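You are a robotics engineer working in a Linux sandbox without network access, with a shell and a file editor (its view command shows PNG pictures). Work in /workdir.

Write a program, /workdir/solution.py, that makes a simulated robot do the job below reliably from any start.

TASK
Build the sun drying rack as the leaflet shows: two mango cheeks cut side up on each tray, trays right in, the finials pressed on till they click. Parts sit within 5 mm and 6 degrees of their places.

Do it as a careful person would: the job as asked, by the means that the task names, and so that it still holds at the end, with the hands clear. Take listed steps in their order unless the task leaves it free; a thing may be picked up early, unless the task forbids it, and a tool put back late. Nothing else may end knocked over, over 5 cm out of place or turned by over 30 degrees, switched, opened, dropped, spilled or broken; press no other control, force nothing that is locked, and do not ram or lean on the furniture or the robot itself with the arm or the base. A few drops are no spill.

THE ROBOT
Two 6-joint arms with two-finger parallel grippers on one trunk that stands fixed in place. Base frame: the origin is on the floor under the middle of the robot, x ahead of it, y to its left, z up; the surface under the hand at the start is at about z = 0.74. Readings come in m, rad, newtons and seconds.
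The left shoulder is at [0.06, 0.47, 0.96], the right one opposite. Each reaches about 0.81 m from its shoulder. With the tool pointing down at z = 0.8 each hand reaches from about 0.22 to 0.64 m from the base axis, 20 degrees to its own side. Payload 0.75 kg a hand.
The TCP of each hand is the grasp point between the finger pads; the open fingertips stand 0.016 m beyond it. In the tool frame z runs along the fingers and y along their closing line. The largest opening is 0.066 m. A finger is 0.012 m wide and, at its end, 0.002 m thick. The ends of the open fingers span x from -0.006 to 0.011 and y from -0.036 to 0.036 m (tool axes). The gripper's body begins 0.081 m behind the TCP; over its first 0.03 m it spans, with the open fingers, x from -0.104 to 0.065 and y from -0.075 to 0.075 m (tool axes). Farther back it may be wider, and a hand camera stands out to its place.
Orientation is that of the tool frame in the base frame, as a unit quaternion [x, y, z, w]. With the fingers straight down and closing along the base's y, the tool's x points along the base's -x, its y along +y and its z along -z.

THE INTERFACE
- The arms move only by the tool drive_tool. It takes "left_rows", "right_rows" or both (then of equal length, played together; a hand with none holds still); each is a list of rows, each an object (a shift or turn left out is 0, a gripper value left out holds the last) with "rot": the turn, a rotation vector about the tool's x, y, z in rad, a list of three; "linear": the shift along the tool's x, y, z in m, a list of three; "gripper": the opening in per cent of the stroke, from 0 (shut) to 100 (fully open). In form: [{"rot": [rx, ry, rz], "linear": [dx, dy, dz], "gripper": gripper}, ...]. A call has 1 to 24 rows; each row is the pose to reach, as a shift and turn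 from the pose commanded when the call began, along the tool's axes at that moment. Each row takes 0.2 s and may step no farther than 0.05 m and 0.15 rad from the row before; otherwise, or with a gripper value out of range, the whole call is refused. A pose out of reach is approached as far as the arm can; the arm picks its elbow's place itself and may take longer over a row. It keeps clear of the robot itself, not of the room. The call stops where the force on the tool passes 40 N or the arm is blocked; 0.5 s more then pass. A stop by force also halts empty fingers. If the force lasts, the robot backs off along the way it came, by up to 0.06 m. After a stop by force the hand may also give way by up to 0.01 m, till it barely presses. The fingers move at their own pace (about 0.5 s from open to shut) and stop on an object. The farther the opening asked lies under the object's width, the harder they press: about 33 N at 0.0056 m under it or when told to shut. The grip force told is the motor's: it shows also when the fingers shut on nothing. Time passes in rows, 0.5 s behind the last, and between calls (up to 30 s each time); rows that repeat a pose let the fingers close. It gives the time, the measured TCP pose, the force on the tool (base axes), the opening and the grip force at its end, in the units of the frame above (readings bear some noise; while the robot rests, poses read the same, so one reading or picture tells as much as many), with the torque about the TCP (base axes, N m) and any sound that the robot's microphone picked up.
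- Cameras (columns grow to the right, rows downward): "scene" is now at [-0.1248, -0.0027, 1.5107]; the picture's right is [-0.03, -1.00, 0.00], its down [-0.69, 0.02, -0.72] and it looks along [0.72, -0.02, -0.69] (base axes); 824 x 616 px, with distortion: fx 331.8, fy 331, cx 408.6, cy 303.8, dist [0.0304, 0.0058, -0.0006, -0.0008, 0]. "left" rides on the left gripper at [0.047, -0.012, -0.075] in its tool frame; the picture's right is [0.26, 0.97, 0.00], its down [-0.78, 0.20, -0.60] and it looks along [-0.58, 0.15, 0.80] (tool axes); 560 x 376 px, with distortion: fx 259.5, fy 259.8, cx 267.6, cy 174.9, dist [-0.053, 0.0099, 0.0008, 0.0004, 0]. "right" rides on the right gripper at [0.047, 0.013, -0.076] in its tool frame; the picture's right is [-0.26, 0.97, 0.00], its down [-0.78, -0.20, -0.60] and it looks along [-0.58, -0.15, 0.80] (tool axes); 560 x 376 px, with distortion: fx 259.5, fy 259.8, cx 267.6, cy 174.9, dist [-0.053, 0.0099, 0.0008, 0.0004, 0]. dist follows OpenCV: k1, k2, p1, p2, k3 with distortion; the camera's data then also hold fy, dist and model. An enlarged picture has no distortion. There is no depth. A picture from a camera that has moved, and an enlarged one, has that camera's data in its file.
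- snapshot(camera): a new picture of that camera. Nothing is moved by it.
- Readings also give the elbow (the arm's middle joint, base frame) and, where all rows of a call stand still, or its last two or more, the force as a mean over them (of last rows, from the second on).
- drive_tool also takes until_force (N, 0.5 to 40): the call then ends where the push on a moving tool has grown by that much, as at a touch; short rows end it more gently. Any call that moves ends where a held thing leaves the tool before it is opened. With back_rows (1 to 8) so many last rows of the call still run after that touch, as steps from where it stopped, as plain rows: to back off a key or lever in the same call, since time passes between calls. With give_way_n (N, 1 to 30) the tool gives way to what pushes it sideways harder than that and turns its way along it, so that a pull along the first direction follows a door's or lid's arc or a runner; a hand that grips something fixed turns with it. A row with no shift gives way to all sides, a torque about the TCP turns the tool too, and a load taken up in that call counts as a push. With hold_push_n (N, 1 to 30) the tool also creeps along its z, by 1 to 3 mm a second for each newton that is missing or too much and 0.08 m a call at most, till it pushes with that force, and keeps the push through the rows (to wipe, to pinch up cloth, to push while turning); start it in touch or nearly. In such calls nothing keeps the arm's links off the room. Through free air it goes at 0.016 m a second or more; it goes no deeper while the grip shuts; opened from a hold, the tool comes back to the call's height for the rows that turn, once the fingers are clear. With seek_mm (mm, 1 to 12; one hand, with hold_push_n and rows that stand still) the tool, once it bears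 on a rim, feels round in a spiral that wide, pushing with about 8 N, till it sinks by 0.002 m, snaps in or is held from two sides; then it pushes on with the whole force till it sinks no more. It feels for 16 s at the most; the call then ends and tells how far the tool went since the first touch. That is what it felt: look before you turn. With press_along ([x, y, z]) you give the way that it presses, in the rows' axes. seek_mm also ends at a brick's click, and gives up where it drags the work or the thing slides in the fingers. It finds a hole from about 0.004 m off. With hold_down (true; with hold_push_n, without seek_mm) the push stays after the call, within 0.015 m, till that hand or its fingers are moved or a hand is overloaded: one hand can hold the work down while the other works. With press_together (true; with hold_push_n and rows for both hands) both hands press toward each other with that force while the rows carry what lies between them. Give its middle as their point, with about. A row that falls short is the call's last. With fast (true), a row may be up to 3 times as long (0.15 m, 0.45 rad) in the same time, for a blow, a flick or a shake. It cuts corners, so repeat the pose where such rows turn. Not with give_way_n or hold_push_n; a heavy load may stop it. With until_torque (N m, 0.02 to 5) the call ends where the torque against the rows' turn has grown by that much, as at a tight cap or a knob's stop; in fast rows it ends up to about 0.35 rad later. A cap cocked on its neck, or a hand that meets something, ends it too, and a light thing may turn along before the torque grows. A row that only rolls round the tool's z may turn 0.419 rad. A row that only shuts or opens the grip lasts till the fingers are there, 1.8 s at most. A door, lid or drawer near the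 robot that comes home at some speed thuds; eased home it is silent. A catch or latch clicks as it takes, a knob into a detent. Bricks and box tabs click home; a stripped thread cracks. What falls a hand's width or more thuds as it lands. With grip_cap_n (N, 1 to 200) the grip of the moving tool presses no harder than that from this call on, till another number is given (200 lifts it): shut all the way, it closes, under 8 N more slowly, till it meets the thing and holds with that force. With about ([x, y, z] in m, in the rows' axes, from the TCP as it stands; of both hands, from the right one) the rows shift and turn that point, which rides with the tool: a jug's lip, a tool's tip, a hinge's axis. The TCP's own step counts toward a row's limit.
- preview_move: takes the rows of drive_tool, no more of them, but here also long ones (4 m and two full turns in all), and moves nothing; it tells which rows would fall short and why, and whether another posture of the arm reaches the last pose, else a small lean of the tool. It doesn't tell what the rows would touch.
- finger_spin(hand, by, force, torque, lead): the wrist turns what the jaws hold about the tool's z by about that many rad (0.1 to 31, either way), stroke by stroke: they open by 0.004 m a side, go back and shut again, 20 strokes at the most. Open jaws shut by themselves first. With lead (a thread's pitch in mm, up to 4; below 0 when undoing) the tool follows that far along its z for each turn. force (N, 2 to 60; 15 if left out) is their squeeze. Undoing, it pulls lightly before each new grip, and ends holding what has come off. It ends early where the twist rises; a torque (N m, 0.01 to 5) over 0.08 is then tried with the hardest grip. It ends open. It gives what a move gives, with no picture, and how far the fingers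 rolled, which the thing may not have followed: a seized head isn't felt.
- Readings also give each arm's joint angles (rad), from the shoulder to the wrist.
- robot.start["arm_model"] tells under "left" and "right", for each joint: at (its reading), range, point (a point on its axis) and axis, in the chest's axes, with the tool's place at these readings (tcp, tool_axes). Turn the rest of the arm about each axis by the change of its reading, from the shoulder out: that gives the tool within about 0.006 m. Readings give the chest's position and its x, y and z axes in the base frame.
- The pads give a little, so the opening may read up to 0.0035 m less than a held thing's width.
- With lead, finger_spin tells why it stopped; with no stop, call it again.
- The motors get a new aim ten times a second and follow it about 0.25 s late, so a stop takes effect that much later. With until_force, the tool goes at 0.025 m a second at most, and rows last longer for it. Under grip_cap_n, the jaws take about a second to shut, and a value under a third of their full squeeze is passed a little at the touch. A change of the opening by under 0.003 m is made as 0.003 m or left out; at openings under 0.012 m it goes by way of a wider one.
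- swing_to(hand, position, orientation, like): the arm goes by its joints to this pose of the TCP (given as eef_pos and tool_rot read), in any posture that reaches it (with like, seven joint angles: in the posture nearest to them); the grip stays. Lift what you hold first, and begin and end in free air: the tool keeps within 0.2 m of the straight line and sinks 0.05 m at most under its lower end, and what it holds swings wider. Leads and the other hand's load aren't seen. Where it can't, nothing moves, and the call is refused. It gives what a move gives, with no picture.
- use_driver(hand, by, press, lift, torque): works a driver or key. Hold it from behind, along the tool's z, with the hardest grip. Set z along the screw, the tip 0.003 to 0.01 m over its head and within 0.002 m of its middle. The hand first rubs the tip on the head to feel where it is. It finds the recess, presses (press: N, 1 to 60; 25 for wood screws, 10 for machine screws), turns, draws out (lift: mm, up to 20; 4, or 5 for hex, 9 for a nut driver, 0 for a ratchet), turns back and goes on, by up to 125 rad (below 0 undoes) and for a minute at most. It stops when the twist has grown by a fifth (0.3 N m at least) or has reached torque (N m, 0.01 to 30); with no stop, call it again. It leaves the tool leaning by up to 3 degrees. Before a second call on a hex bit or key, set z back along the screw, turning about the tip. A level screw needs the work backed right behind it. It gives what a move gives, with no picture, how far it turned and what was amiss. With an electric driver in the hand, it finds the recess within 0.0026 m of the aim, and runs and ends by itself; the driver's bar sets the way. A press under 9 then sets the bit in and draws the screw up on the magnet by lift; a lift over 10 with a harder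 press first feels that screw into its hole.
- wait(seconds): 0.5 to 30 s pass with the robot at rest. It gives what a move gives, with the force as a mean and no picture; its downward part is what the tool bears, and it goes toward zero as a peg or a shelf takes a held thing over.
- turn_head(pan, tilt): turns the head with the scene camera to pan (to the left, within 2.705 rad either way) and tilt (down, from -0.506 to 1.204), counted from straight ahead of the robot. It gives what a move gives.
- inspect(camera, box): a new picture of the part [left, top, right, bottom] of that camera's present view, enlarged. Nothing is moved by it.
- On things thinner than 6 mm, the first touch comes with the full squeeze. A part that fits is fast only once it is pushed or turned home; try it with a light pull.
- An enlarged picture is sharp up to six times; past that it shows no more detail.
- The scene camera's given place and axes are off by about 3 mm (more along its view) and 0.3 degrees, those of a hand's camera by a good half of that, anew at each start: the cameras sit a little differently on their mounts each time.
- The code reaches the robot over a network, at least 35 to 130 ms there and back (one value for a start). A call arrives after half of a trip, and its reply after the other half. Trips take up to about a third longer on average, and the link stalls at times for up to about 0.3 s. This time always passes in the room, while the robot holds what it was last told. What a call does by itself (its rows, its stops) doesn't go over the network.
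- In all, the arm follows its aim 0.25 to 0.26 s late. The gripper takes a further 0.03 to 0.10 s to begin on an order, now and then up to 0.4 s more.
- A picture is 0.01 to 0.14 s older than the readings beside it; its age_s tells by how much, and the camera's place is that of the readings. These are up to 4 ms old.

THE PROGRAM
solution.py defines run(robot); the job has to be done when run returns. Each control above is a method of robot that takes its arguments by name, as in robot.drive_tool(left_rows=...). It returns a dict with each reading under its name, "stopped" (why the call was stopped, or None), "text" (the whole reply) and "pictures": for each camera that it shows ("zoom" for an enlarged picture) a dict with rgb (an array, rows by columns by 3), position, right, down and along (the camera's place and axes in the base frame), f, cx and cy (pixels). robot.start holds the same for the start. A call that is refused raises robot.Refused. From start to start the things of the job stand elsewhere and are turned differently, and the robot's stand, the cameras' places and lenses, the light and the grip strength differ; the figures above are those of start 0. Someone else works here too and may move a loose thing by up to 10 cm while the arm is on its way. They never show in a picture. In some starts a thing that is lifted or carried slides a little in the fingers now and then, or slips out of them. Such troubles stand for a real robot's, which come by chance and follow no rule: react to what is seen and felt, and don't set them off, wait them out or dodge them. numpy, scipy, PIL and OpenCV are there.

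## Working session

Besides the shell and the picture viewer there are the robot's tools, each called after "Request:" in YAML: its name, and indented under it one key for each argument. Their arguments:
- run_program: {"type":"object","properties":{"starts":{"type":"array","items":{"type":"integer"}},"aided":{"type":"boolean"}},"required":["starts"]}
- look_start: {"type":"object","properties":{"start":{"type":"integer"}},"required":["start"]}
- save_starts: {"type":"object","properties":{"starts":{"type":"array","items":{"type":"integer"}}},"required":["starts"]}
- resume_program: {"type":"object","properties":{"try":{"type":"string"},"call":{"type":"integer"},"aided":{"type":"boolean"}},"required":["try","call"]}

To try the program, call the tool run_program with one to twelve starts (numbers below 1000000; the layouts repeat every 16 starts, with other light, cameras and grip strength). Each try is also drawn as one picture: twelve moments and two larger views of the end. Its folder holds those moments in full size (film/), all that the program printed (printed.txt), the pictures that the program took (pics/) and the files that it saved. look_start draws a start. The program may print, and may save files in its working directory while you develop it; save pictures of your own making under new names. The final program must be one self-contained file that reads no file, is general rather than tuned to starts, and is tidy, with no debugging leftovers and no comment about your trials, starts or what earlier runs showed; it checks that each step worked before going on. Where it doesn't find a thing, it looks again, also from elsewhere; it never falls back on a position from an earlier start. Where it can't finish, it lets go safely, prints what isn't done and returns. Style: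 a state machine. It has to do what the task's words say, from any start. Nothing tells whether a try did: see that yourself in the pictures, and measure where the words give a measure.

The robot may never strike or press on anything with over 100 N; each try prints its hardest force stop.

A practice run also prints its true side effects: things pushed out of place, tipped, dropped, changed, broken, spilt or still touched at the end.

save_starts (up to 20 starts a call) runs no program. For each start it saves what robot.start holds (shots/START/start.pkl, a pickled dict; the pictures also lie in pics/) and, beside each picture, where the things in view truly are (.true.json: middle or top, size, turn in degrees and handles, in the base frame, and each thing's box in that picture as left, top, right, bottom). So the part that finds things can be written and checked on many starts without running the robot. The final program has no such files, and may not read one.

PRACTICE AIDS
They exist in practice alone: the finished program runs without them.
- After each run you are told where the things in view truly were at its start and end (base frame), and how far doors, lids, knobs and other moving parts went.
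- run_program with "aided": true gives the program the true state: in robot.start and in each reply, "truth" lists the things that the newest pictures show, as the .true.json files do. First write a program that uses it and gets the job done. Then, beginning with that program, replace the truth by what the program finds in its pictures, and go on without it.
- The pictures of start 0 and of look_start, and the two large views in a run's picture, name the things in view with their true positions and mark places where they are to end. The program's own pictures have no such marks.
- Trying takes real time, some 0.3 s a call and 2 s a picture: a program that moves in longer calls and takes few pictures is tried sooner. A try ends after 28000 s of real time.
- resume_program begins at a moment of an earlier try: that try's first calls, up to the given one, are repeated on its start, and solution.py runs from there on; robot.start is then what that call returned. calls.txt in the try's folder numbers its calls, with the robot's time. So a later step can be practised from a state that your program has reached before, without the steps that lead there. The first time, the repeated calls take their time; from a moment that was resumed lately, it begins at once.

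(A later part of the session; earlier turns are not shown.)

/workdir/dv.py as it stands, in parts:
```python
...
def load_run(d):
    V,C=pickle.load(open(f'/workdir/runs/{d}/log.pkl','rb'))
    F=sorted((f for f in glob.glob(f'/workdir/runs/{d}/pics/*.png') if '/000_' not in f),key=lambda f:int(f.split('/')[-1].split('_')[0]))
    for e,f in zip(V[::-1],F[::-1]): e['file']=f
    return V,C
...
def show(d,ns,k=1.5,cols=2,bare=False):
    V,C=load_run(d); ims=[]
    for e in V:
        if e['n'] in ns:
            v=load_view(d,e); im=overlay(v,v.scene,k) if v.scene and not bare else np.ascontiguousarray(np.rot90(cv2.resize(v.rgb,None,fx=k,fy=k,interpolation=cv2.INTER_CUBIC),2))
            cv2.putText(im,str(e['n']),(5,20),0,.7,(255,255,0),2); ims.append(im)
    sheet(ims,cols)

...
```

```bash
cd /workdir && awk 'NR>190' runs/043_start141/log.txt | cut -c1-200 | head -120; head -20 runs/043_start141/log.txt | cut -c1-150
```

```text
== checkpoint 362 lay_cheek t 561.6 852
pick cheek right grasp [-2.0 -0.0 28.0 | 180.0 0.0 0.0]
  recheck 364 cheek 55 0.95 [-0.1 0.1 -0.0 | -0.0 -0.0 -0.5]
  at grasp [0.9 1.2 -0.6 | -0.2 -0.2 0.1]
  closed 0.0403 5.6 [2.2 0.9 1.6 | 0.1 0.0 0.2]
   fits [(43, 0.29), (42, 0.69)]
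  measure 371 42 0.69 moved [1.6 -1.7 -1.3 | 0.4 -3.5 -0.6] bias [1.0 -1.8 -0.6 | 0.0 0.3 0.2]
   fits [(43, 0.49), (45, 0.63)]
  recheck 371 tray 45 0.63 [-5.4 1.0 0.0 | -0.0 0.0 0.9]
TROUBLE 371 the tray is not where it was
== checkpoint 371 recover t 581.4 877
== checkpoint 372 put_back t 583.5 879
  bare 374 619 619 0
   fits [(43, 0.63), (40, 1.0)]
  measure 377 40 1.0 moved [0.1 0.4 -0.5 | -0.4 -6.4 1.5] bias [-0.2 0.3 -0.1 | -0.0 -0.0 0.0]
  lowered [-0.5 0.9 0.0 | 0.2 -0.0 -0.1] [1.9, 0.7, 2.4]
  recheck 385 cheek 55 0.98 [0.9 -0.6 -0.0 | -0.0 -0.0 -0.2]
  put [0.4 0.2 -0.0 | -0.0 -0.0 -0.4]
== checkpoint 385 search t 604.0 902
  guess tray [380.7 -68.3 769.2 | -0.2 -12.2 -0.3] 436 0.52
  guess tray [370.9 -68.3 767.1 | -0.2 -12.2 -0.3] 468 0.53
  guess tray [369.2 -68.2 766.8 | -0.1 -12.2 -0.3] 475 0.57
  guess tray [379.1 -68.2 769.2 | -0.1 -12.6 -0.3] 441 0.55
  guess tray [388.9 -68.2 771.1 | -0.1 -12.4 -0.3] 416 0.54
  guess tray [376.7 -68.2 768.4 | -0.1 -12.4 -0.3] 448 0.53
  guess tray [397.2 -67.8 769.5 | 3.4 -12.8 -0.3] 351 0.48
  guess tray [392.3 -68.2 771.6 | -0.1 -13.1 -0.3] 406 0.56
  guess tray [354.2 -68.1 763.1 | -0.1 -12.3 -0.3] 499 0.87
  guess tray [354.1 -68.1 763.1 | -0.1 -12.3 -0.3] 499 0.86
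== checkpoint 395 bring_tray t 625.4 925
pick tray right grasp [-56.4 0.0 21.3 | 0.0 175.0 0.0]
  recheck 397 tray 61 0.86 [0.1 -0.1 -0.0 | -0.0 0.0 -0.1]
  at grasp [-0.4 0.6 -0.5 | 0.1 0.1 0.1]
  closed 0.0187 33.1 [-0.6 0.9 -0.4 | -0.0 0.1 0.1]
  bare 403 3970 391 0
  measure 405 17 0.94 moved [-0.4 -0.5 1.5 | -0.0 -1.1 -0.3] bias [-0.3 -0.3 -0.5 | -0.0 -0.2 -0.0]
  lowered [1.4 2.9 2.9 | 0.6 -0.1 0.0] [-1.4, 2.0, 11.9]
   fits [(32, 0.48), (33, 0.58)]
  recheck 410 tray 33 0.58 [1.9 -3.5 0.0 | 0.0 -0.0 -3.2]
  put [3.3 -0.7 0.0 | 0.0 -0.0 -3.2]
== checkpoint 410 lay_cheek t 653.6 959
pick cheek right grasp [-2.0 -0.0 28.0 | 180.0 0.0 0.0]
  recheck 412 cheek 55 1.0 [0.1 0.1 -0.0 | 0.0 -0.0 0.1]
  at grasp [-0.2 -0.9 -1.4 | -0.1 -0.2 0.1]
  closed 0.0403 5.8 [1.1 0.3 0.8 | 0.0 0.1 0.0]
   fits [(43, 0.74), (43, 0.81)]
  measure 419 43 0.81 moved [-2.1 -1.4 -2.0 | 0.1 -1.4 -0.6] bias [1.6 -1.9 -1.3 | -0.2 0.1 0.2]
   fits [(46, 0.57), (44, 0.58)]
  recheck 419 tray 46 0.57 [-4.1 -0.5 0.0 | -0.0 0.0 1.0]
  lowered [0.7 1.8 6.7 | 0.5 -0.3 0.2] [-5.9, -3.9, 12.8]
   fits [(55, 0.09), (55, 0.13)]
  recheck 427 cheek 55 0.09 [0.2 1.8 -0.0 | -0.0 0.0 0.3]
TROUBLE 427 the cheek is not where it was
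== checkpoint 427 recover t 687.6 1024
== checkpoint 427 search t 687.6 1024
  guess cheek [367.4 -99.8 754.4 | -4.0 -0.5 -0.2] 151 0.21
  guess cheek [404.3 -179.4 752.6 | 3.8 0.5 -93.9] 63 0.15
  guess cheek [384.8 -147.4 744.1 | -4.9 1.8 -17.8] 231 0.21
  guess cheek [384.8 -147.4 744.5 | -4.5 1.4 -18.1] 231 0.21
  guess cheek [367.2 -155.3 748.5 | 1.1 1.0 -26.0] 231 0.28
  guess cheek [574.3 -121.7 776.8 | -3.1 -17.5 -23.4] 81 0.11
  guess cheek [548.6 -112.5 777.2 | -19.9 -5.9 -26.1] 66 0.08
  guess cheek [528.9 -121.4 777.4 | -25.3 -0.7 -26.7] 38 0.01
  guess cheek [540.2 -452.5 763.0 | -21.4 9.0 -50.0] 208 0.13
  guess cheek [536.7 -442.6 752.3 | -0.4 -0.9 -56.2] 231 0.18
  guess cheek [527.4 -443.2 759.7 | 3.8 4.3 -38.2] 238 0.2
  guess cheek [310.8 -364.0 771.4 | 28.5 -25.4 -19.6] 215 0.3
  guess cheek [310.8 -364.1 771.1 | 28.2 -25.5 -19.7] 216 0.3
  guess cheek [310.9 -364.2 770.4 | 28.3 -25.1 -19.9] 215 0.3
  guess cheek [388.3 -89.4 748.2 | 2.2 -2.5 -0.9] 218 0.15
  guess cheek [411.8 -196.3 748.1 | 2.9 -4.4 -79.6] 267 0.3
TROUBLE 490 a cheek was not found
== checkpoint 490 recover t 788.2 1144
== checkpoint 490 search t 788.2 1144
  guess cheek [368.1 -92.7 754.1 | -2.5 5.7 -2.5] 148 0.26
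  guess cheek [405.0 -184.4 748.3 | 1.6 1.3 -94.0] 54 0.11
  guess cheek [400.0 -275.2 743.2 | 1.2 -3.6 -15.5] 274 0.2
  guess cheek [378.3 -271.8 748.1 | 0.8 -0.4 -35.2] 281 0.19
  guess cheek [373.4 -267.5 756.4 | -0.1 -3.2 -27.4] 280 0.21
  guess cheek [312.3 -238.9 753.4 | -2.2 2.3 -0.1] 236 0.17
  guess cheek [312.2 -239.1 753.7 | -2.6 2.7 -0.3] 251 0.16
  guess cheek [298.0 -236.2 756.0 | -0.3 -0.3 -8.7] 261 0.16
  guess cheek [381.8 -92.9 751.2 | -2.4 -6.1 4.9] 231 0.22
  guess cheek [415.9 -184.8 734.4 | 1.0 -2.8 -79.2] 254 0.23
TROUBLE 551 a cheek was not found
== checkpoint 551 recover t 879.9 1236
== checkpoint 551 search t 879.9 1236
  guess cheek [370.3 -88.7 749.4 | 6.8 -2.8 -0.8] 154 0.22
  guess cheek [400.8 -179.8 752.6 | 3.3 0.4 -95.3] 80 0.21
   # 590 939.9 ['heard: thud, thud, thud']
  guess cheek [315.5 -373.3 747.7 | 1.6 1.5 0.5] 269 0.86
  guess cheek [315.1 -373.0 748.2 | 1.8 2.0 0.4] 267 0.86
  guess cheek [319.6 -373.2 747.6 | 1.4 -14.8 6.2] 270 0.74
== checkpoint 612 lay_cheek t 971.6 1324
pick cheek right grasp [-2.0 -0.0 28.0 | 180.0 0.0 0.0]
   fits [(55, 0.04), (54, 1.0)]
  recheck 614 cheek 54 1.0 [-13.0 4.9 0.0 | 0.0 0.0 17.0]
  at grasp [-0.6 -0.5 -0.2 | 0.0 -0.2 -0.2]
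  closed 0.04 5.6 [-0.1 -0.9 -0.1 | -0.0 -0.1 -0.4]
   fits [(45, 0.32), (44, 0.84)]
  measure 621 44 0.84 moved [2.4 -0.5 -0.4 | 1.1 -6.4 -2.9] bias [0.8 -0.0 -0.2 | 0.1 0.1 0.0]
   fits [(45, 0.1), (47, 0.15)]
  recheck 621 tray 45 0.1 [1.4 1.2 0.0 | 0.0 -0.0 -0.9]
TROUBLE 621 the tray is not where it was
== checkpoint 621 recover t 992.1 1343
== checkpoint 622 put_back t 994.0 1345
  bare 624 629 629 15
   fits [(43, 0.7), (40, 0.93)]
  measure 626 40 0.92 moved [-1.4 0.4 0.4 | 0.2 -4.1 0.2] bias [0.3 -0.5 0.3 | 0.0 0.1 0.1]
  lowered [1.1 1.8 0.7 | 0.1 -0.0 -0.4] [1.1, 2.3, 3.4]
  recheck 631 cheek 55 0.96 [0.4 -0.8 -0.0 | 0.0 -0.0 -0.9]
  put [1.4 1.0 -0.0 | 0.0 -0.0 -1.3]
== checkpoint 631 search t 1006.2 1358
  guess tray [428.7 -67.9 770.5 | 3.1 -18.1 0.7] 301 0.24
  guess tray [426.2 -72.1 776.9 | -4.2 -17.8 0.0] 292 0.27
  guess tray [403.6 -88.3 769.9 | -1.2 -16.7 3.5] 347 0.14
  guess tray [400.9 -87.7 767.4 | 0.4 -18.4 4.8] 361 0.12
  guess tray [438.9 -71.4 765.2 | -5.4 -21.4 -0.5] 194 0.35
  guess tray [405.8 -73.7 764.4 | -1.9 -19.3 -2.5] 344 0.16
  guess tray [436.1 -67.6 767.7 | 1.1 -13.3 0.1] 276 0.23
== checkpoint 0 survey t 0.0 0
  guess ladder [522.6 -207.9 749.4 | -0.0 0.4 179.2] 1236 0.56
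  guess ladder [522.6 -207.5 749.6 | -0.1 0.1 -0.7] 1090 0.74
  guess ladder [521.9 -272.1 749.0 | 0.1 0.1 179.2] 782 0.63
  guess ladder [522.0 -272.2 749.3 | -0.1 0.0 -0.8] 788 0.79
  guess base [520.5 -73.8 748.0 | 0.0 0.0 -0.9] 897 0.91
  guess roof [579.2 -396.8 748.0 | -0.0 0.0 13.4] 488 0.91
  guess tray [365.6 278.0 748.0 | 0.0 -0.0 -0.6] 608 0.95
  guess tray [525.2 111.2 748.0 | -0.0 -0.0 -0.8] 669 0.9
  guess tray [564.6 273.9 748.0 | -0.0 -0.0 104.9] 657 0.93
  guess finial [373.6 139.2 748.0 | -0.0 -0.0 -29.5] 153 0.99
  guess finial [334.2 169.4 748.0 | 0.0 -0.0 -31.9] 174 1.0
  guess finial [418.9 -7.2 748.0 | -0.0 -0.0 -60.3] 179 1.0
  guess cheek [412.1 -191.4 748.0 | -0.0 -0.0 -88.6] 238 0.99
  guess finial [313.0 67.1 748.0 | -0.0 -0.0 -41.6] 144 1.0
  guess cheek [403.9 -445.8 748.0 | -0.0 -0.0 -70.5] 248 0.99
  guess cheek [393.3 -339.4 748.0 | 0.0 -0.0 -92.0] 268 0.97
  guess cheek [326.7 -164.1 748.0 | 0.0 -0.0 -84.4] 249 1.0
  guess cheek [318.2 -338.4 748.0 | -0.0 -0.0 -85.8] 318 0.98
  guess cheek [316.5 -444.7 748.0 | -0.0 -0.0 -81.9] 271 1.0
```

View /workdir/runs/043_start141/film.png

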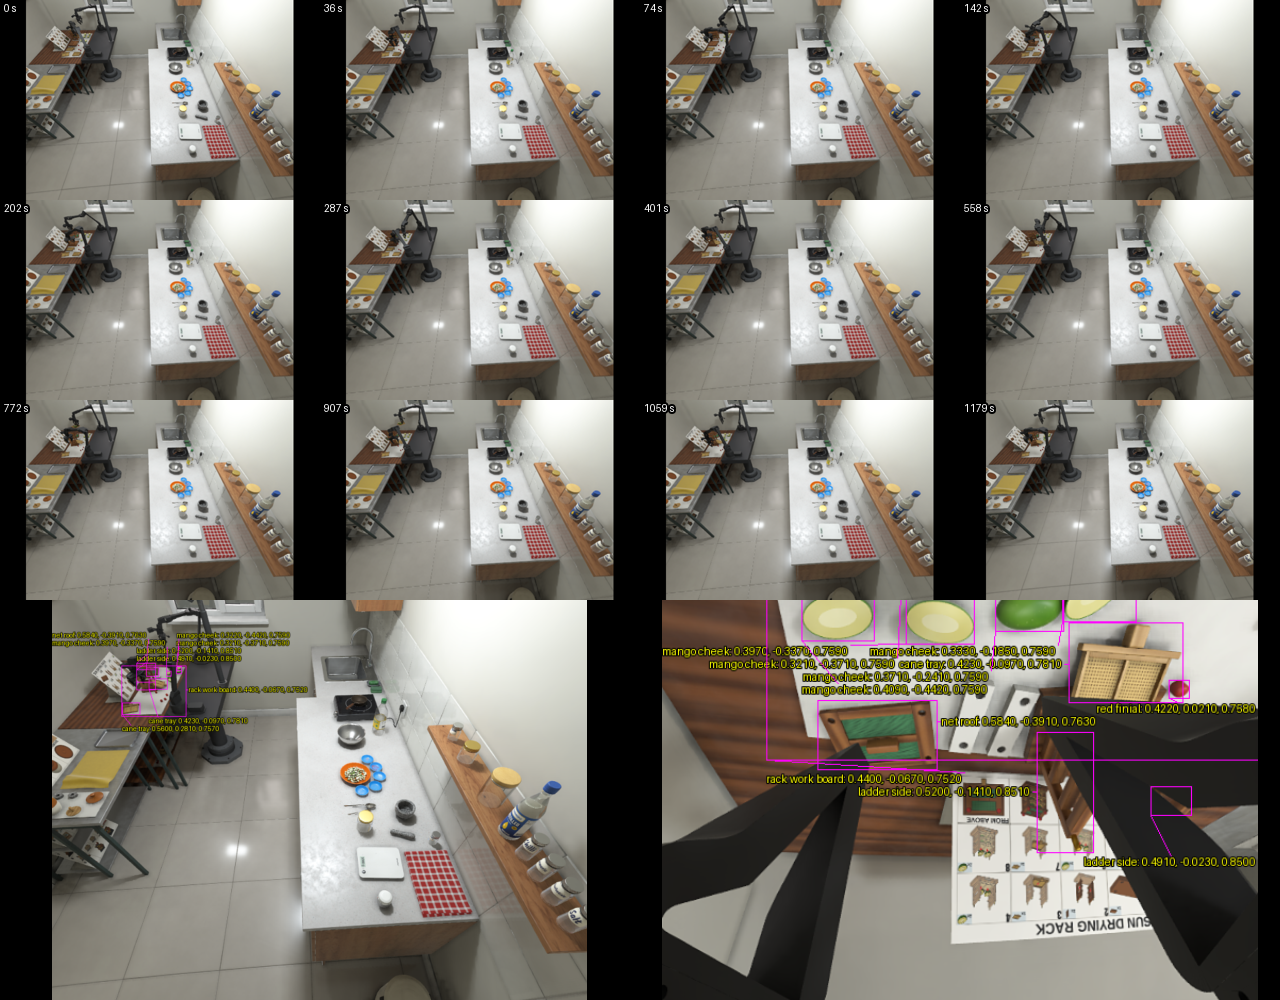

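```bash
cd /workdir && grep -n "def show" -A25 dv.py; ls runs/043_start141/pics | awk -F_ '$1>=250 && $1<=365' | grep png | tr '\n' ' '; cat src/x10.py
```

```text
41:def show(d,ns,k=1.5,cols=2,bare=False):
42-    V,C=load_run(d); ims=[]
43-    for e in V:
44-        if e['n'] in ns:
45-            v=load_view(d,e); im=overlay(v,v.scene,k) if v.scene and not bare else np.ascontiguousarray(np.rot90(cv2.resize(v.rgb,None,fx=k,fy=k,interpolation=cv2.INTER_CUBIC),2))
46-            cv2.putText(im,str(e['n']),(5,20),0,.7,(255,255,0),2); ims.append(im)
47-    sheet(ims,cols)
48-
49-def edgefit(d,kind,ns=None,reach=3):
50-    "mean displacement (mm) of each straight edge of a kind over a run's views"
51-    V,C=load_run(d); rows={}
52-    for e in V:
53-        if not e['scene'] or (ns and e['n'] not in ns): continue
54-        v=load_view(d,e)
55-        for p in v.scene:
56-            if p.kind!=kind: continue
57-            E=Edges(v,[p],v.scene,reach)
58-            if not len(E.uv): continue
59-            L=apply(inv(p.T),E.points); sl=E.slope@p.T[:3,:3]
60-            idx=norm(L[:,None]-p.shape.points[None],axis=2).argmin(1)
61-            for i,s,o,m in zip(idx,sl,E.offsets[:,0],E.merit[:,0]):
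62-                t=p.shape.tangent[i]; ax=np.abs(t).argmax()
63-                if abs(t[ax])<.999 or m<.08: continue
64-                P=(p.shape.points[i]+p.shape.rounding[i]*(p.shape.face1[i]+p.shape.face2[i]))*1000; P[ax]=np.nan
65-                rows.setdefault(str(P.round(1)),[]).append(np.r_[s/1000,o])
66-    for k,r in sorted(rows.items()):
253_left.png 257_right.png 264_zoom.png 266_zoom.png 267_right.png 271_zoom.png 272_right.png 277_zoom.png 278_right.png 280_zoom.png 281_right.png 283_zoom.png 284_right.png 286_zoom.png 287_right.png 290_zoom.png 291_right.png 293_zoom.png 295_right.png 309_zoom.png 312_zoom.png 315_zoom.png 317_zoom.png 320_zoom.png 323_zoom.png 326_zoom.png 328_zoom.png 330_left.png 340_zoom.png 344_left.png 352_left.png 356_right.png 363_right.png # ---- fault injection: the fingers let go by chance early in a carry
CHANCE = dict(cheek=0.08, finial=0.15, tray=0.12, roof=0.3, ladder=0.12)
_close, _command = Hands.close_on, Arm.command
def close_on(self, arm, part, grasp):
    _close(self, arm, part, grasp)
    arm.fuse = RNG.uniform(0.02, 0.18) if RNG.random() < CHANCE[part.kind] else None
def command(self, aims, opening=None, **options):
    if self.held and getattr(self, "fuse", None):
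        last = self.aim
        for k, aim in enumerate(aims):
            self.fuse -= norm(aim[:3, 3] - last[:3, 3]); last = aim
            if self.fuse <= 0:
                self.fuse = None
                if k: _command(self, aims[:k])
                fallen, self.load = list(self.load), {}
                log("INJECT", self.robot.n, fallen[0].kind, len(fallen), mm(fallen[0].T))
                _command(self, aims[k:k + 2], self.width + 0.007)
                _command(self, [self.aim], 0.0)
                self.goal = self.q
                raise Trouble(f"the {fallen[0].kind} slipped (injected)", *fallen)
    return _command(self, aims, opening, **options)
Hands.close_on, Arm.command = close_on, command
MOST_STEPS = 200
def run(robot):
    global RNG
    RNG = np.random.default_rng(int(robot.start["pictures"]["left"]["rgb"].sum()))
    w = Job(Tap(robot)); tap = w.robot
    try:
        w.run()
    except Exception as e:
        print("ended by", repr(e)); log(traceback.format_exc())
    dump(tap)
```

```bash
cd /workdir && python3 -c "
from dv import *
V,C=load_run('043_start141')
print([e['n'] for e in V if 255<=e['n']<=365])
show('043_start141',[259,302,306,314,324,340,341,343,345],1.0,3,True)
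"
```

```text
[256, 257, 259, 261, 274, 276, 279, 281, 284, 286, 289, 291, 293, 302, 306, 314, 317, 324, 327, 330, 335, 338, 340, 343, 345, 347, 355, 357, 362, 364]
```

View /workdir/pics/a.png

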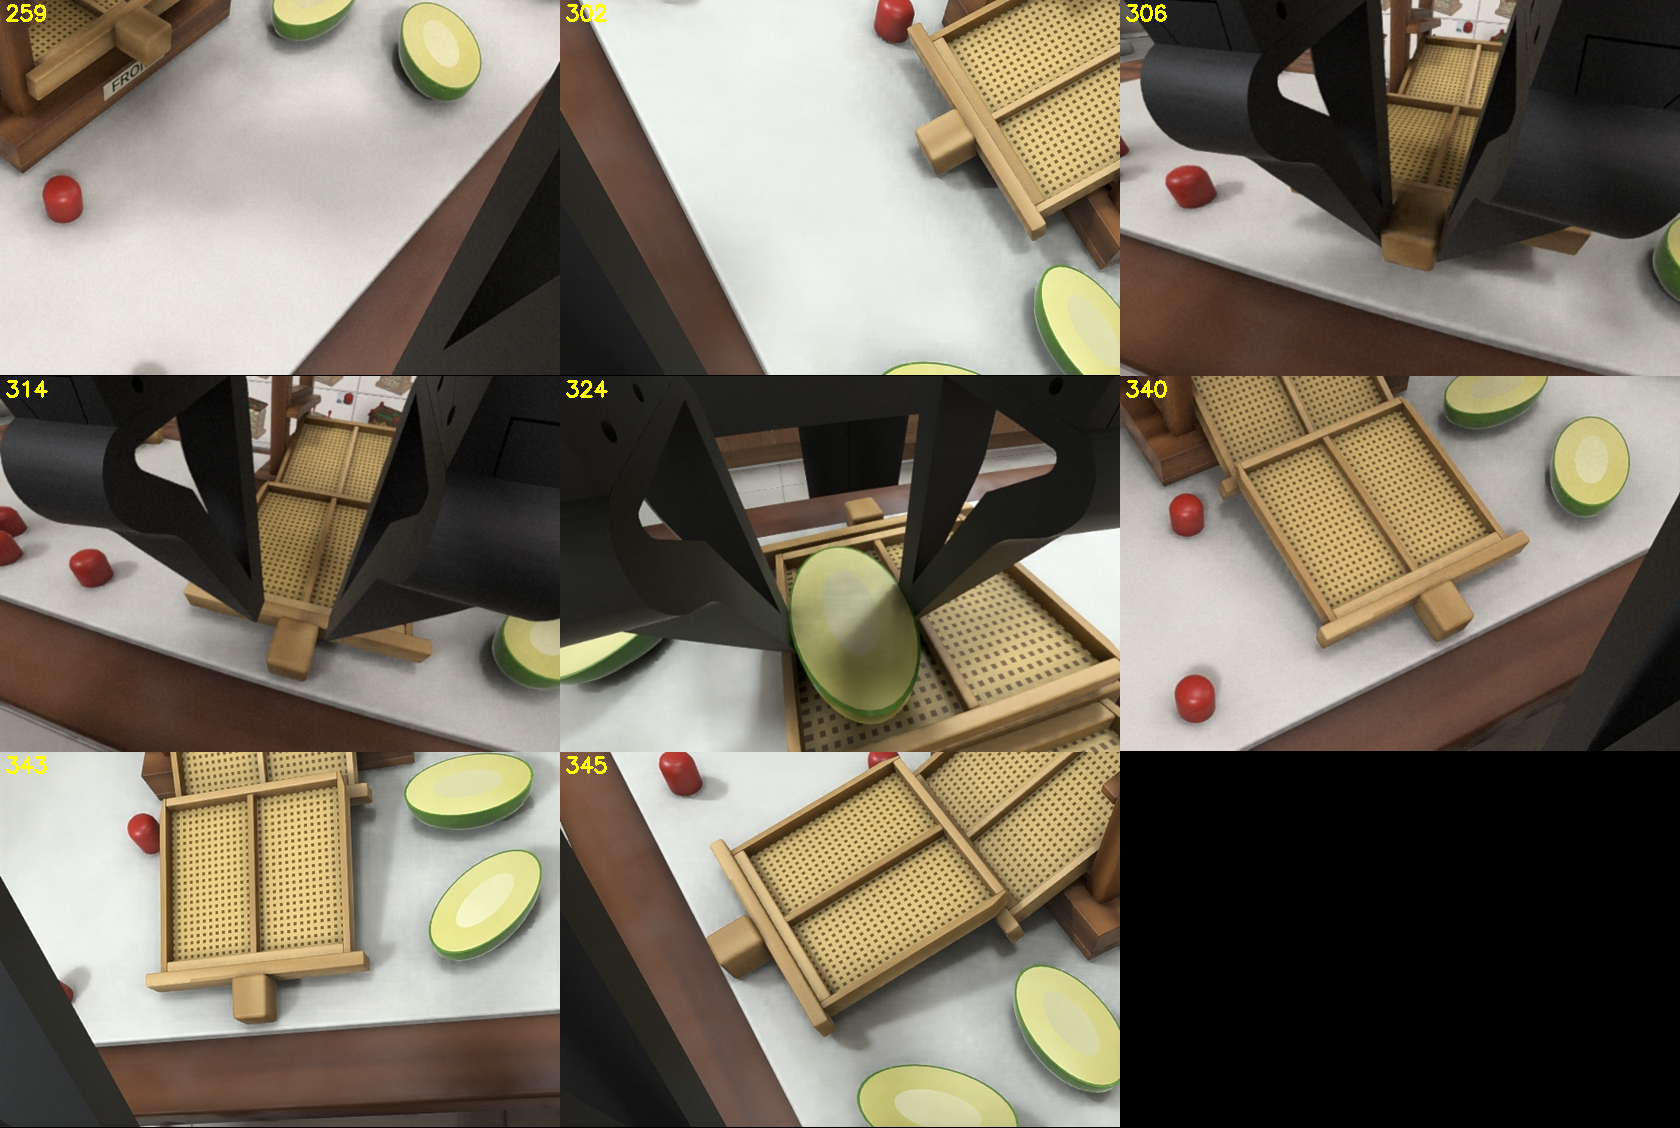

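```bash
cd /workdir; for s in 147 148; do grep -n -B6 -A14 "INJECT" runs/043_start$s/log.txt | cut -c1-170; echo; done; python3 -c "
from dv import *
for s in (147,148):
    V,C=load_run('043_start%d'%s)
    print([e['n'] for e in V if 80<=e['n']<=135])
"; sed -n 1,172p src/b_parts.py
```

```text
49-== checkpoint 80 stand_ladder t 151.6 380
50-pick ladder right grasp [2.8 0.0 158.6 | -0.0 -170.0 -0.0]
51-   fits [(142, 0.7), (143, 0.71)]
52-  recheck 82 ladder 142 0.7 [0.9 -0.2 0.0 | -0.0 0.0 0.0]
53-  at grasp [0.5 -0.2 -1.0 | -0.3 -0.3 -0.2]
54-  closed 0.0132 31.8 [0.8 -0.2 -1.2 | -0.3 -0.2 -0.2]
55:INJECT 89 ladder 1 [523.1 -210.3 778.5 | -0.3 0.7 79.3]
56-TROUBLE 91 the ladder slipped (injected)
57-== checkpoint 91 recover t 172.0 398
58-   rss 317
59-== checkpoint 92 check_rack t 173.6 399
60-   fits [(470, 0.7), (472, 0.7)]
61-  rack 102 [-0.7 0.1 -0.0 | 0.0 -0.0 -0.2] [('ladder', 1057, 0.75, '[-0.8 65.0 10.0 | -0.1 0.2 -0.0]')]
62-  heights {} set() set()
63-== checkpoint 102 search t 193.4 420
64-  guess ladder [521.7 -217.7 773.6 | 56.5 52.9 74.0] 1170 0.9
65-  guess ladder [521.8 -217.7 773.7 | -53.8 57.5 -80.4] 1225 0.75
66-TROUBLE 112 no way to bring a ladder to its place
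67-== checkpoint 112 recover t 212.9 438
68-   rss 317
69-== checkpoint 112 check_rack t 212.9 438

47-== checkpoint 84 stand_ladder t 151.0 387
48-pick ladder right grasp [2.8 0.0 158.6 | -0.0 -170.0 -0.0]
49-   fits [(123, 0.7), (123, 0.71)]
50-  recheck 86 ladder 123 0.7 [0.5 0.3 0.0 | 0.0 0.0 -0.2]
51-  at grasp [1.0 0.1 -0.4 | 0.0 -0.1 -0.1]
52-  closed 0.0133 28.6 [2.0 0.4 -0.7 | 0.0 -0.1 -0.2]
53:INJECT 93 ladder 1 [525.7 -219.4 783.5 | 0.0 -0.8 62.1]
54-TROUBLE 95 the ladder slipped (injected)
55-== checkpoint 95 recover t 170.3 407
56-   rss 317
57-== checkpoint 96 check_rack t 171.8 409
58-   fits [(468, 0.78), (467, 0.8)]
59-  rack 106 [-0.7 0.3 0.0 | 0.0 -0.0 -0.1] [('ladder', 1054, 0.82, '[-0.1 65.0 10.1 | -0.1 -0.0 0.1]')]
60-  heights {} set() set()
61-== checkpoint 106 search t 191.2 426
62-  guess ladder [564.1 -230.1 792.5 | -68.7 104.2 -81.0] 679 0.5
63-  guess ladder [550.3 -219.6 790.7 | 88.4 57.7 36.0] 741 0.87
64-TROUBLE 116 no way to bring a ladder to its place
65-== checkpoint 116 recover t 210.5 443
66-   rss 317
67-== checkpoint 116 check_rack t 210.5 443

[80, 82, 95, 97, 100, 102, 105, 107, 110, 112, 115, 117, 120, 122, 125, 127, 130, 132, 135]
[83, 84, 86, 99, 101, 104, 106, 109, 111, 114, 116, 119, 121, 124, 126, 129, 131, 134]
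# ---------------------------------------------------------------- the kit's parts

# Colours as log(red / green) and log(green / blue), against the white mat.
WOOD, CANE, BRASS, FLESH = (0.33, 0.30), (0.18, 0.37), (0.24, 0.74), (0.015, 0.34)
RED, NET, GREY = (0.72, 0.02), (-0.39, 0.26), (0.0, 0.0)


def spread_out(points, count):
    """So many of the points, as far from one another as may be."""
    chosen, gaps = [], norm(points - points.mean(0), axis=1) + 1
    for _ in range(count):
        chosen.append(points[gaps.argmax()])
        gaps = np.minimum(gaps, norm(points - chosen[-1], axis=1))
    return np.array(chosen)


class Shape:
    """A part's solid boxes and its edges, as points with a tangent, two face normals and a rounding."""

    STEP = 0.004

    def __init__(self, colour, boxes=(), cores=(), rods=(), rims=()):
        """boxes and cores: (x0, x1, y0, y1, z0, z1[, rounding]) in mm, cores without edges;
        rods: (x, y, radius, z0, z1, colour); rims: (x, y, z, half x, half y, up, out, rounding)."""
        solid = [b[:6] for b in (*boxes, *cores)]
        solid += [(x - .8 * r, x + .8 * r, y - .8 * r, y + .8 * r, a, b) for x, y, r, a, b, _ in rods]
        solid = np.array(solid, float).reshape(-1, 6) / 1000
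        self.low, self.high = solid[:, 0::2], solid[:, 1::2]
        rows = []
        for low, high, box in zip(self.low, self.high, boxes):
            rows += [(*row, False, colour) for row in self.box_edges(low, high, sum(box[6:]) / 1000)]
        for x, y, r, a, b, paint in rods:
            for z in np.arange(a + r / 3 + .5, b - r / 3, 1.5):
                rows += [(np.array([x, y, z]) / 1000, s * EZ, 0 * EZ, 0 * EZ, r / 1000, False, paint) for s in (1, -1)]
        for x, y, z, a, b, up, out, r in rims:
            for t in np.linspace(0, 2 * np.pi, max(20, int(a + b)), endpoint=False):
                side = np.array([b * np.cos(t), a * np.sin(t), 0])
                side *= out / norm(side)
                point = np.array([x + a * np.cos(t), y + b * np.sin(t), z]) - r * (side + up * EZ)
                rows.append((point / 1000, np.cross(EZ, side), up * EZ, side, r / 1000, up > 0 and r == 0, colour))
        self.points, self.tangent, self.face1, self.face2, self.rounding, self.marked, self.colour = (
            np.array(column) for column in zip(*rows))
        self.balls = np.c_[spread_out(self.points, min(120, len(rows))), np.full(min(120, len(rows)), 0.002)]
        self.middle = (self.low.min(0) + self.high.max(0)) / 2
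        self.reach = norm(self.high.max(0) - self.middle)

    def box_edges(self, low, high, rounding):
        for axis in range(3):
            j, k = (a for a in range(3) if a != axis)
            length = high[axis] - low[axis] - 0.003
            count = max(1, round(length / self.STEP))
            for sj, sk in ((1, 1), (1, -1), (-1, 1), (-1, -1)):
                a, b = sj * np.eye(3)[j], sk * np.eye(3)[k]
                for t in (np.arange(count) + 0.5) / count:
                    point = np.where(a + b > 0, high, low)
                    point[axis] += 0.0015 + t * length
                    if not self.holds(point + 3e-4 * np.array([a - b, b - a])).any():
                        yield point - rounding * (a + b), np.eye(3)[axis], a, b, rounding

    def holds(self, points):
        return ((points[..., None, :] > self.low) & (points[..., None, :] < self.high)).all(-1).any(-1)

    def skin(self):
        """Points all over the solid's boxes."""
        grid = np.stack(np.meshgrid(*[np.linspace(0, 1, 5)] * 3), -1).reshape(-1, 1, 3)
        return (self.low + grid * (self.high - self.low)).reshape(-1, 3)

    def distance(self, centres, radii, within):
        """The least distance from the balls to the solid, if that is under within."""
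        near = norm(centres - self.middle, axis=1) - radii - self.reach < within
        if not near.any():
            return within
        out = np.maximum(self.low - centres[near, None], centres[near, None] - self.high)
        return (norm(np.maximum(out, 0), axis=2) + np.minimum(out.max(2), 0) - radii[near, None]).min()

    def outline(self, eye):
        """Edge points as seen from eye, their outward directions, which show, and which are mere creases."""
        view = eye - self.points
        view /= norm(view, axis=1)[:, None]
        f1, f2 = (view * self.face1).sum(1), (view * self.face2).sum(1)
        out = np.cross(self.tangent, view)
        length = norm(out, axis=1)
        out /= np.maximum(length, 1e-9)[:, None]
        out[(out * (self.face1 + self.face2)).sum(1) < 0] *= -1
        crease = (f1 > 0) & (f2 > 0)
        out[crease] = np.where(self.marked[:, None], self.face2, (self.face1 + self.face2) * 0.707)[crease]
        rod = ~self.face1.any(1)
        shows = (length > 0.2) & (rod | np.where(self.marked, f1 > 0.15, np.maximum(f1, f2) > 0.03))
        return self.points + out * self.rounding[:, None], out, shows, crease & ~self.marked

    def hides(self, points, eye):
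        way = eye - points
        length = norm(way, axis=1)[:, None]
        way = np.where(np.abs(way) < 1e-9, 1e-9, way) / length
        a = (self.low + 3e-4 - points[:, None]) / way[:, None]
        b = (self.high - 3e-4 - points[:, None]) / way[:, None]
        enter, leave = np.minimum(a, b).max(2), np.maximum(a, b).min(2)
        return ((leave > np.maximum(enter, 0) + 0.0015) & (enter < length)).any(1)


def make_shapes():
    corners = [(x, y) for x in (-46, 46) for y in (-65, 65)]
    ladder = [(x - 8, x + 8, -7, 7, 14.3, 163, 1) for x in (-46, 46)] + [(-38, 38, -7, 7, 145.5, 163, 1)]
    for z in (27, 73, 119):
        ladder += [(-38, 38, -7, 7, z - 7.5, z + 8.4, 1), (-48, 48, -17, -7, z - 7.3, z)]
    roof = [(-60, 60, -78, -52, 0, 9), (-60, 60, 52, 78, 0, 9), (-60, -46, -52, 52, 0, 9), (46, 60, -52, 52, 0, 9),
            (-7.5, 7.5, -52, 52, 0, 9), (-6.5, 6.5, -24, 24, 9, 30, 2)]
    tray = [(-37, 65, -57, -53, 0, 10), (-37, 65, 53, 57, 0, 10), (65.5, 69.5, -53, 53, 0, 10),
            (-31, 65.5, -1.6, 1.6, 0, 8), (-45.4, -37, -65, 65, 0, 13, 1), (-69.5, -45.4, -10, 10, 0, 17.5, 2.5)]
    cheek = [(35, 7, 14), (31, 11.5, 14), (26, 15, 10), (20, 17.5, 12), (12, 20, 14), (14, 8, 0)]
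    return {
        "base": Shape(WOOD, [(-66, 66, -88, 88, 0.7, 23)], rims=[(x, y, 23, 5.6, 5.6, 1, -1, 0) for x, y in corners]),
        "holder": Shape(GREY, [(-62, 62, -20, 16, 0, 15.5)]),
        "ladder": Shape(WOOD, ladder, [(x - 5, x + 5, -5, 5, 0, 14) for x in (-46, 46)],
                        rods=[(x, 0, 3.7, 163, 185, BRASS) for x in (-46, 46)]),
        "roof": Shape(WOOD, roof, [(-60, 60, -78, 78, 0, 4)], rims=[(x, y, 9, 4.7, 4.7, 1, -1, 0) for x, y in corners]),
        "tray": Shape(CANE, tray, [(-37, 69, -56, 56, 0, 3), (62, 69, -56, 56, 0, 10), (-37, -31, -56, 56, 0, 10)]),
        "cheek": Shape(FLESH, cores=[(-x, x, -y, y, z, 21) for x, y, z in cheek], rims=[(0, 0, 22, 35.8, 20.15, 1, 1, 0)]),
        "finial": Shape(RED, cores=[(-7, 7, -7, 7, 16, 19)], rods=[(0, 0, 9.8, 0, 16, RED)],
                        rims=[(0, 0, 20, 9.8, 9.8, 1, 1, 6), (0, 0, 0, 9.8, 9.8, -1, 1, 1)]),
        "mat": Shape(GREY, [(-240.6, 78, -438.5, 440, -8, 0)]),
    }


SHAPES = make_shapes()
MAT_Z, BASE_TOP = 0.748, 0.023
KIT = {"ladder": 2, "roof": 1, "tray": 3, "cheek": 6, "finial": 4}
LADDER_PINS = np.array([(x, 0, 0.174) for x in (-0.046, 0.046)])
LADDER_LAID_FLAT = [shift(z=z) @ pose(rx(rad(turn))) @ shift(z=-0.093) for z, turn in ((0.007, -90), (0.017, 90))]
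FINIAL_ON_ITS_SIDE = shift(z=0.0098) @ pose(ry(np.pi / 2)) @ shift(z=-0.01)
FINIAL_TURNED_OVER = shift(z=0.02) @ pose(ry(np.pi))
KEPT_LEVEL = ("tray", "cheek", "roof")
SYMMETRY = {"roof": 2, "cheek": 2, "finial": 24}


class Part:
    def __init__(self, kind, T):
        self.kind, self.shape, self.T = kind, SHAPES[kind], T
        self.symmetry = SYMMETRY.get(kind, 1)
        self.origins = []

    @property
    def at(self):
        return self.T[:3, 3]

    @property
    def middle(self):
        return apply(self.T, self.shape.middle)

    @property
    def fallen(self):
        return bool(tilt_of(self.T) > rad(20))

    def like_poses(self, T):
        """The poses in which the part looks just as it does at T."""
        return [T @ planar(0, 0, 0, 2 * np.pi * k / self.symmetry) for k in range(self.symmetry)]

    def offset(self, T):
        """How far the part is from the pose T, in metres and in radians."""
        step = inv(T) @ self.T
        yaw = 0 if self.kind == "finial" else wrap(yaw_of(step), 2 * np.pi / self.symmetry)
        return norm(step[:3, 3]), np.hypot(tilt_of(step), yaw)

    def is_at(self, T, within=0.004, angle=5):
        return bool(np.all(np.less(self.offset(T), (within, rad(angle)))))


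def corners(part, T=None):
    low, high = part.shape.low.min(0), part.shape.high.max(0)
    return apply(part.T if T is None else T, [np.where([i & 1, i & 2, i & 4], high, low) for i in range(8)])
```

```bash
cd /workdir && python3 -c "
from dv import *
import shutil
show('043_start147',[105,110,112],1.0,3,False); shutil.copy('pics/a.png','pics/b.png')
show('043_start148',[109,114,116],1.0,3,False)
import cv2, numpy as np
cv2.imwrite('pics/a.png',np.vstack([cv2.imread('pics/b.png'),cv2.imread('pics/a.png')]))
"; cat t36.py; sed -n 1,80p fake.py
```

```text
exec(open('t35.py').read().split("if __name__")[0])
msgs=[]; dv.log=lambda *a:msgs.append(str(a[2])) if a[0]=='TROUBLE' else None
for k in range(int(sys.argv[2])):
    st,w,l,second=scene(k); t=time.time(); out=[]; up=l.T[:3,2]
    head=f"{st} {second} top {(apply(l.T,.154*EZ)-w.base.at).round(2)} head {np.degrees(np.arctan2(up[1],up[0])):.0f} {'up' if l.T[2,1]<0 else 'down'}"
    try:
        for _ in range(5):
            a,*args=w.next_state()
            if a not in (w.stand_ladder,w.move): break
            out.append(f"{'F' if args[0] is l else 'o'}{args[1][1,3] if a!=w.move else 9:.2f}"); a(*args)
        res='OK'
    except Trouble as e: res=f'FAIL {e}'
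    print(head,out,res,round(time.time()-t),flush=True)
from dv import *
import collections,traceback,dv
def quiet(*keep): dv.log=lambda *a:print("  ",*a) if a[0].startswith(keep) else None
class Fake:
    Refused=KeyError
    def __init__(s,st):
        s.start=pickle.load(open(f'/workdir/shots/{st%16}/start.pkl','rb')); s.T={h:tool_in(s.start,h) for h in SIDE}; s.o={h:.066 for h in SIDE}; s.width=0; s.n=0; s.rows=0; s.pics=0
    def reply(s):
        r=dict(stopped=None,text='',t=0,heard='')
        for h in SIDE:
            lo=JOINT_LOW.copy(); JOINT_LOW[2]=.2; q=inverse(h,s.T[h]); JOINT_LOW[:]=lo; m=-SIDE[h]
            r[h+'_joint angles']=[m*q[0],q[1],0,q[2],m*q[3],q[4],m*q[5]]; r[h+'_eef_pos']=s.T[h][:3,3]; r[h+'_tool_rot']=Rotation.from_matrix(s.T[h][:3,:3]).as_quat()
            r[h+'_opening']=s.o[h]; r[h+'_gripper_force']=0; r[h+'_wrist_force']=[0,0,0]
        return r
    def drive_tool(s,**k):
        s.n+=1
        for h in SIDE:
            rows=k.get(h+'_rows')
            if rows:
                s.rows+=len(rows); s.last=len(rows); s.T[h]=s.T[h]@twist(rows[-1]['linear']+rows[-1]['rot'])
                g=rows[0].get('gripper')
                if g is not None: s.o[h]=g*STROKE/100 if g>0 else s.width
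        return s.reply()
USUAL_LAG[:]=0
Arm.expected_lag=lambda s,q:0*q
def world(st):
    r=Fake(st); w=Job(r); w.parts=true_scene(st); w.base=w.parts[0]
    for a in(w.left,w.right): a.white=np.zeros(3); w.travel(a,w.rest_pose(a))
    def picture(arm,around=None): r.pics+=1; return None
    w.check_rack=w.__class__.check_rack=lambda *a:None; del w.check_rack; w.picture=picture; w.locate=lambda views,free=None:(100,.8); w.check_bare=lambda eye,part,T:bare(w,eye,part,T)
    old=w.close_on
    def close_on(arm,part,grasp): r.width=grasp.width-.001; old(arm,part,grasp)
    w.close_on=close_on
    return w
def gdesc(g):
    z=g.T[:3,2]; return 'az%d lean%d x%s'%(round(np.degrees(np.arctan2(z[1],z[0]))),round(np.degrees(np.arccos(-z[2]))),g.T[:3,0].round(1))
def bare(w,eye,part,T):
    try: w.views_from_home(eye,corners(part,T))
    except Trouble as e: dv.log('bare',e)
def from_ck(path):
    import io
    class U(pickle.Unpickler):
        def persistent_load(s,k): return SHAPES[k[1]] if k[0]=='shape' else globals()[k[1]]
    w=U(open(path,'rb')).load(); r=Fake(0)
    for o in (w,w.left,w.right): o.robot=r
    for a in (w.left,w.right): r.T[a.hand]=a.aim=forward(a.hand,a.q); a.goal=a.q; r.o[a.hand]=a.opening
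    w.__class__.check_rack=lambda *a:None; w.picture=lambda *a:None; w.locate=lambda views,free=None:(100,.8); w.check_bare=lambda eye,part,T:bare(w,eye,part,T)
    old=w.close_on
    def close_on(arm,part,grasp): r.width=grasp.width-.001; old(arm,part,grasp)
    w.close_on=close_on
    return w
def topview(w,path='/workdir/pics/a.png',extra=()):
    im=np.full((620,1100,3),255,np.uint8); P=lambda p:np.c_[550-p[:,1]*1000,780-p[:,0]*1000].astype(int)
    for p in list(w.parts)+list(extra):
        for u in P(apply(p.T,p.shape.points)): cv2.circle(im,tuple(map(int,u)),1,(0,0,0) if p in w.parts else (0,0,255),-1)
    cv2.imwrite(path,im)
_press=Arm.press
def press(s,point):
    f=_press(s,point); s.sounds.append('snap'); return f
Arm.press=press
STIFFNESS*=100
```

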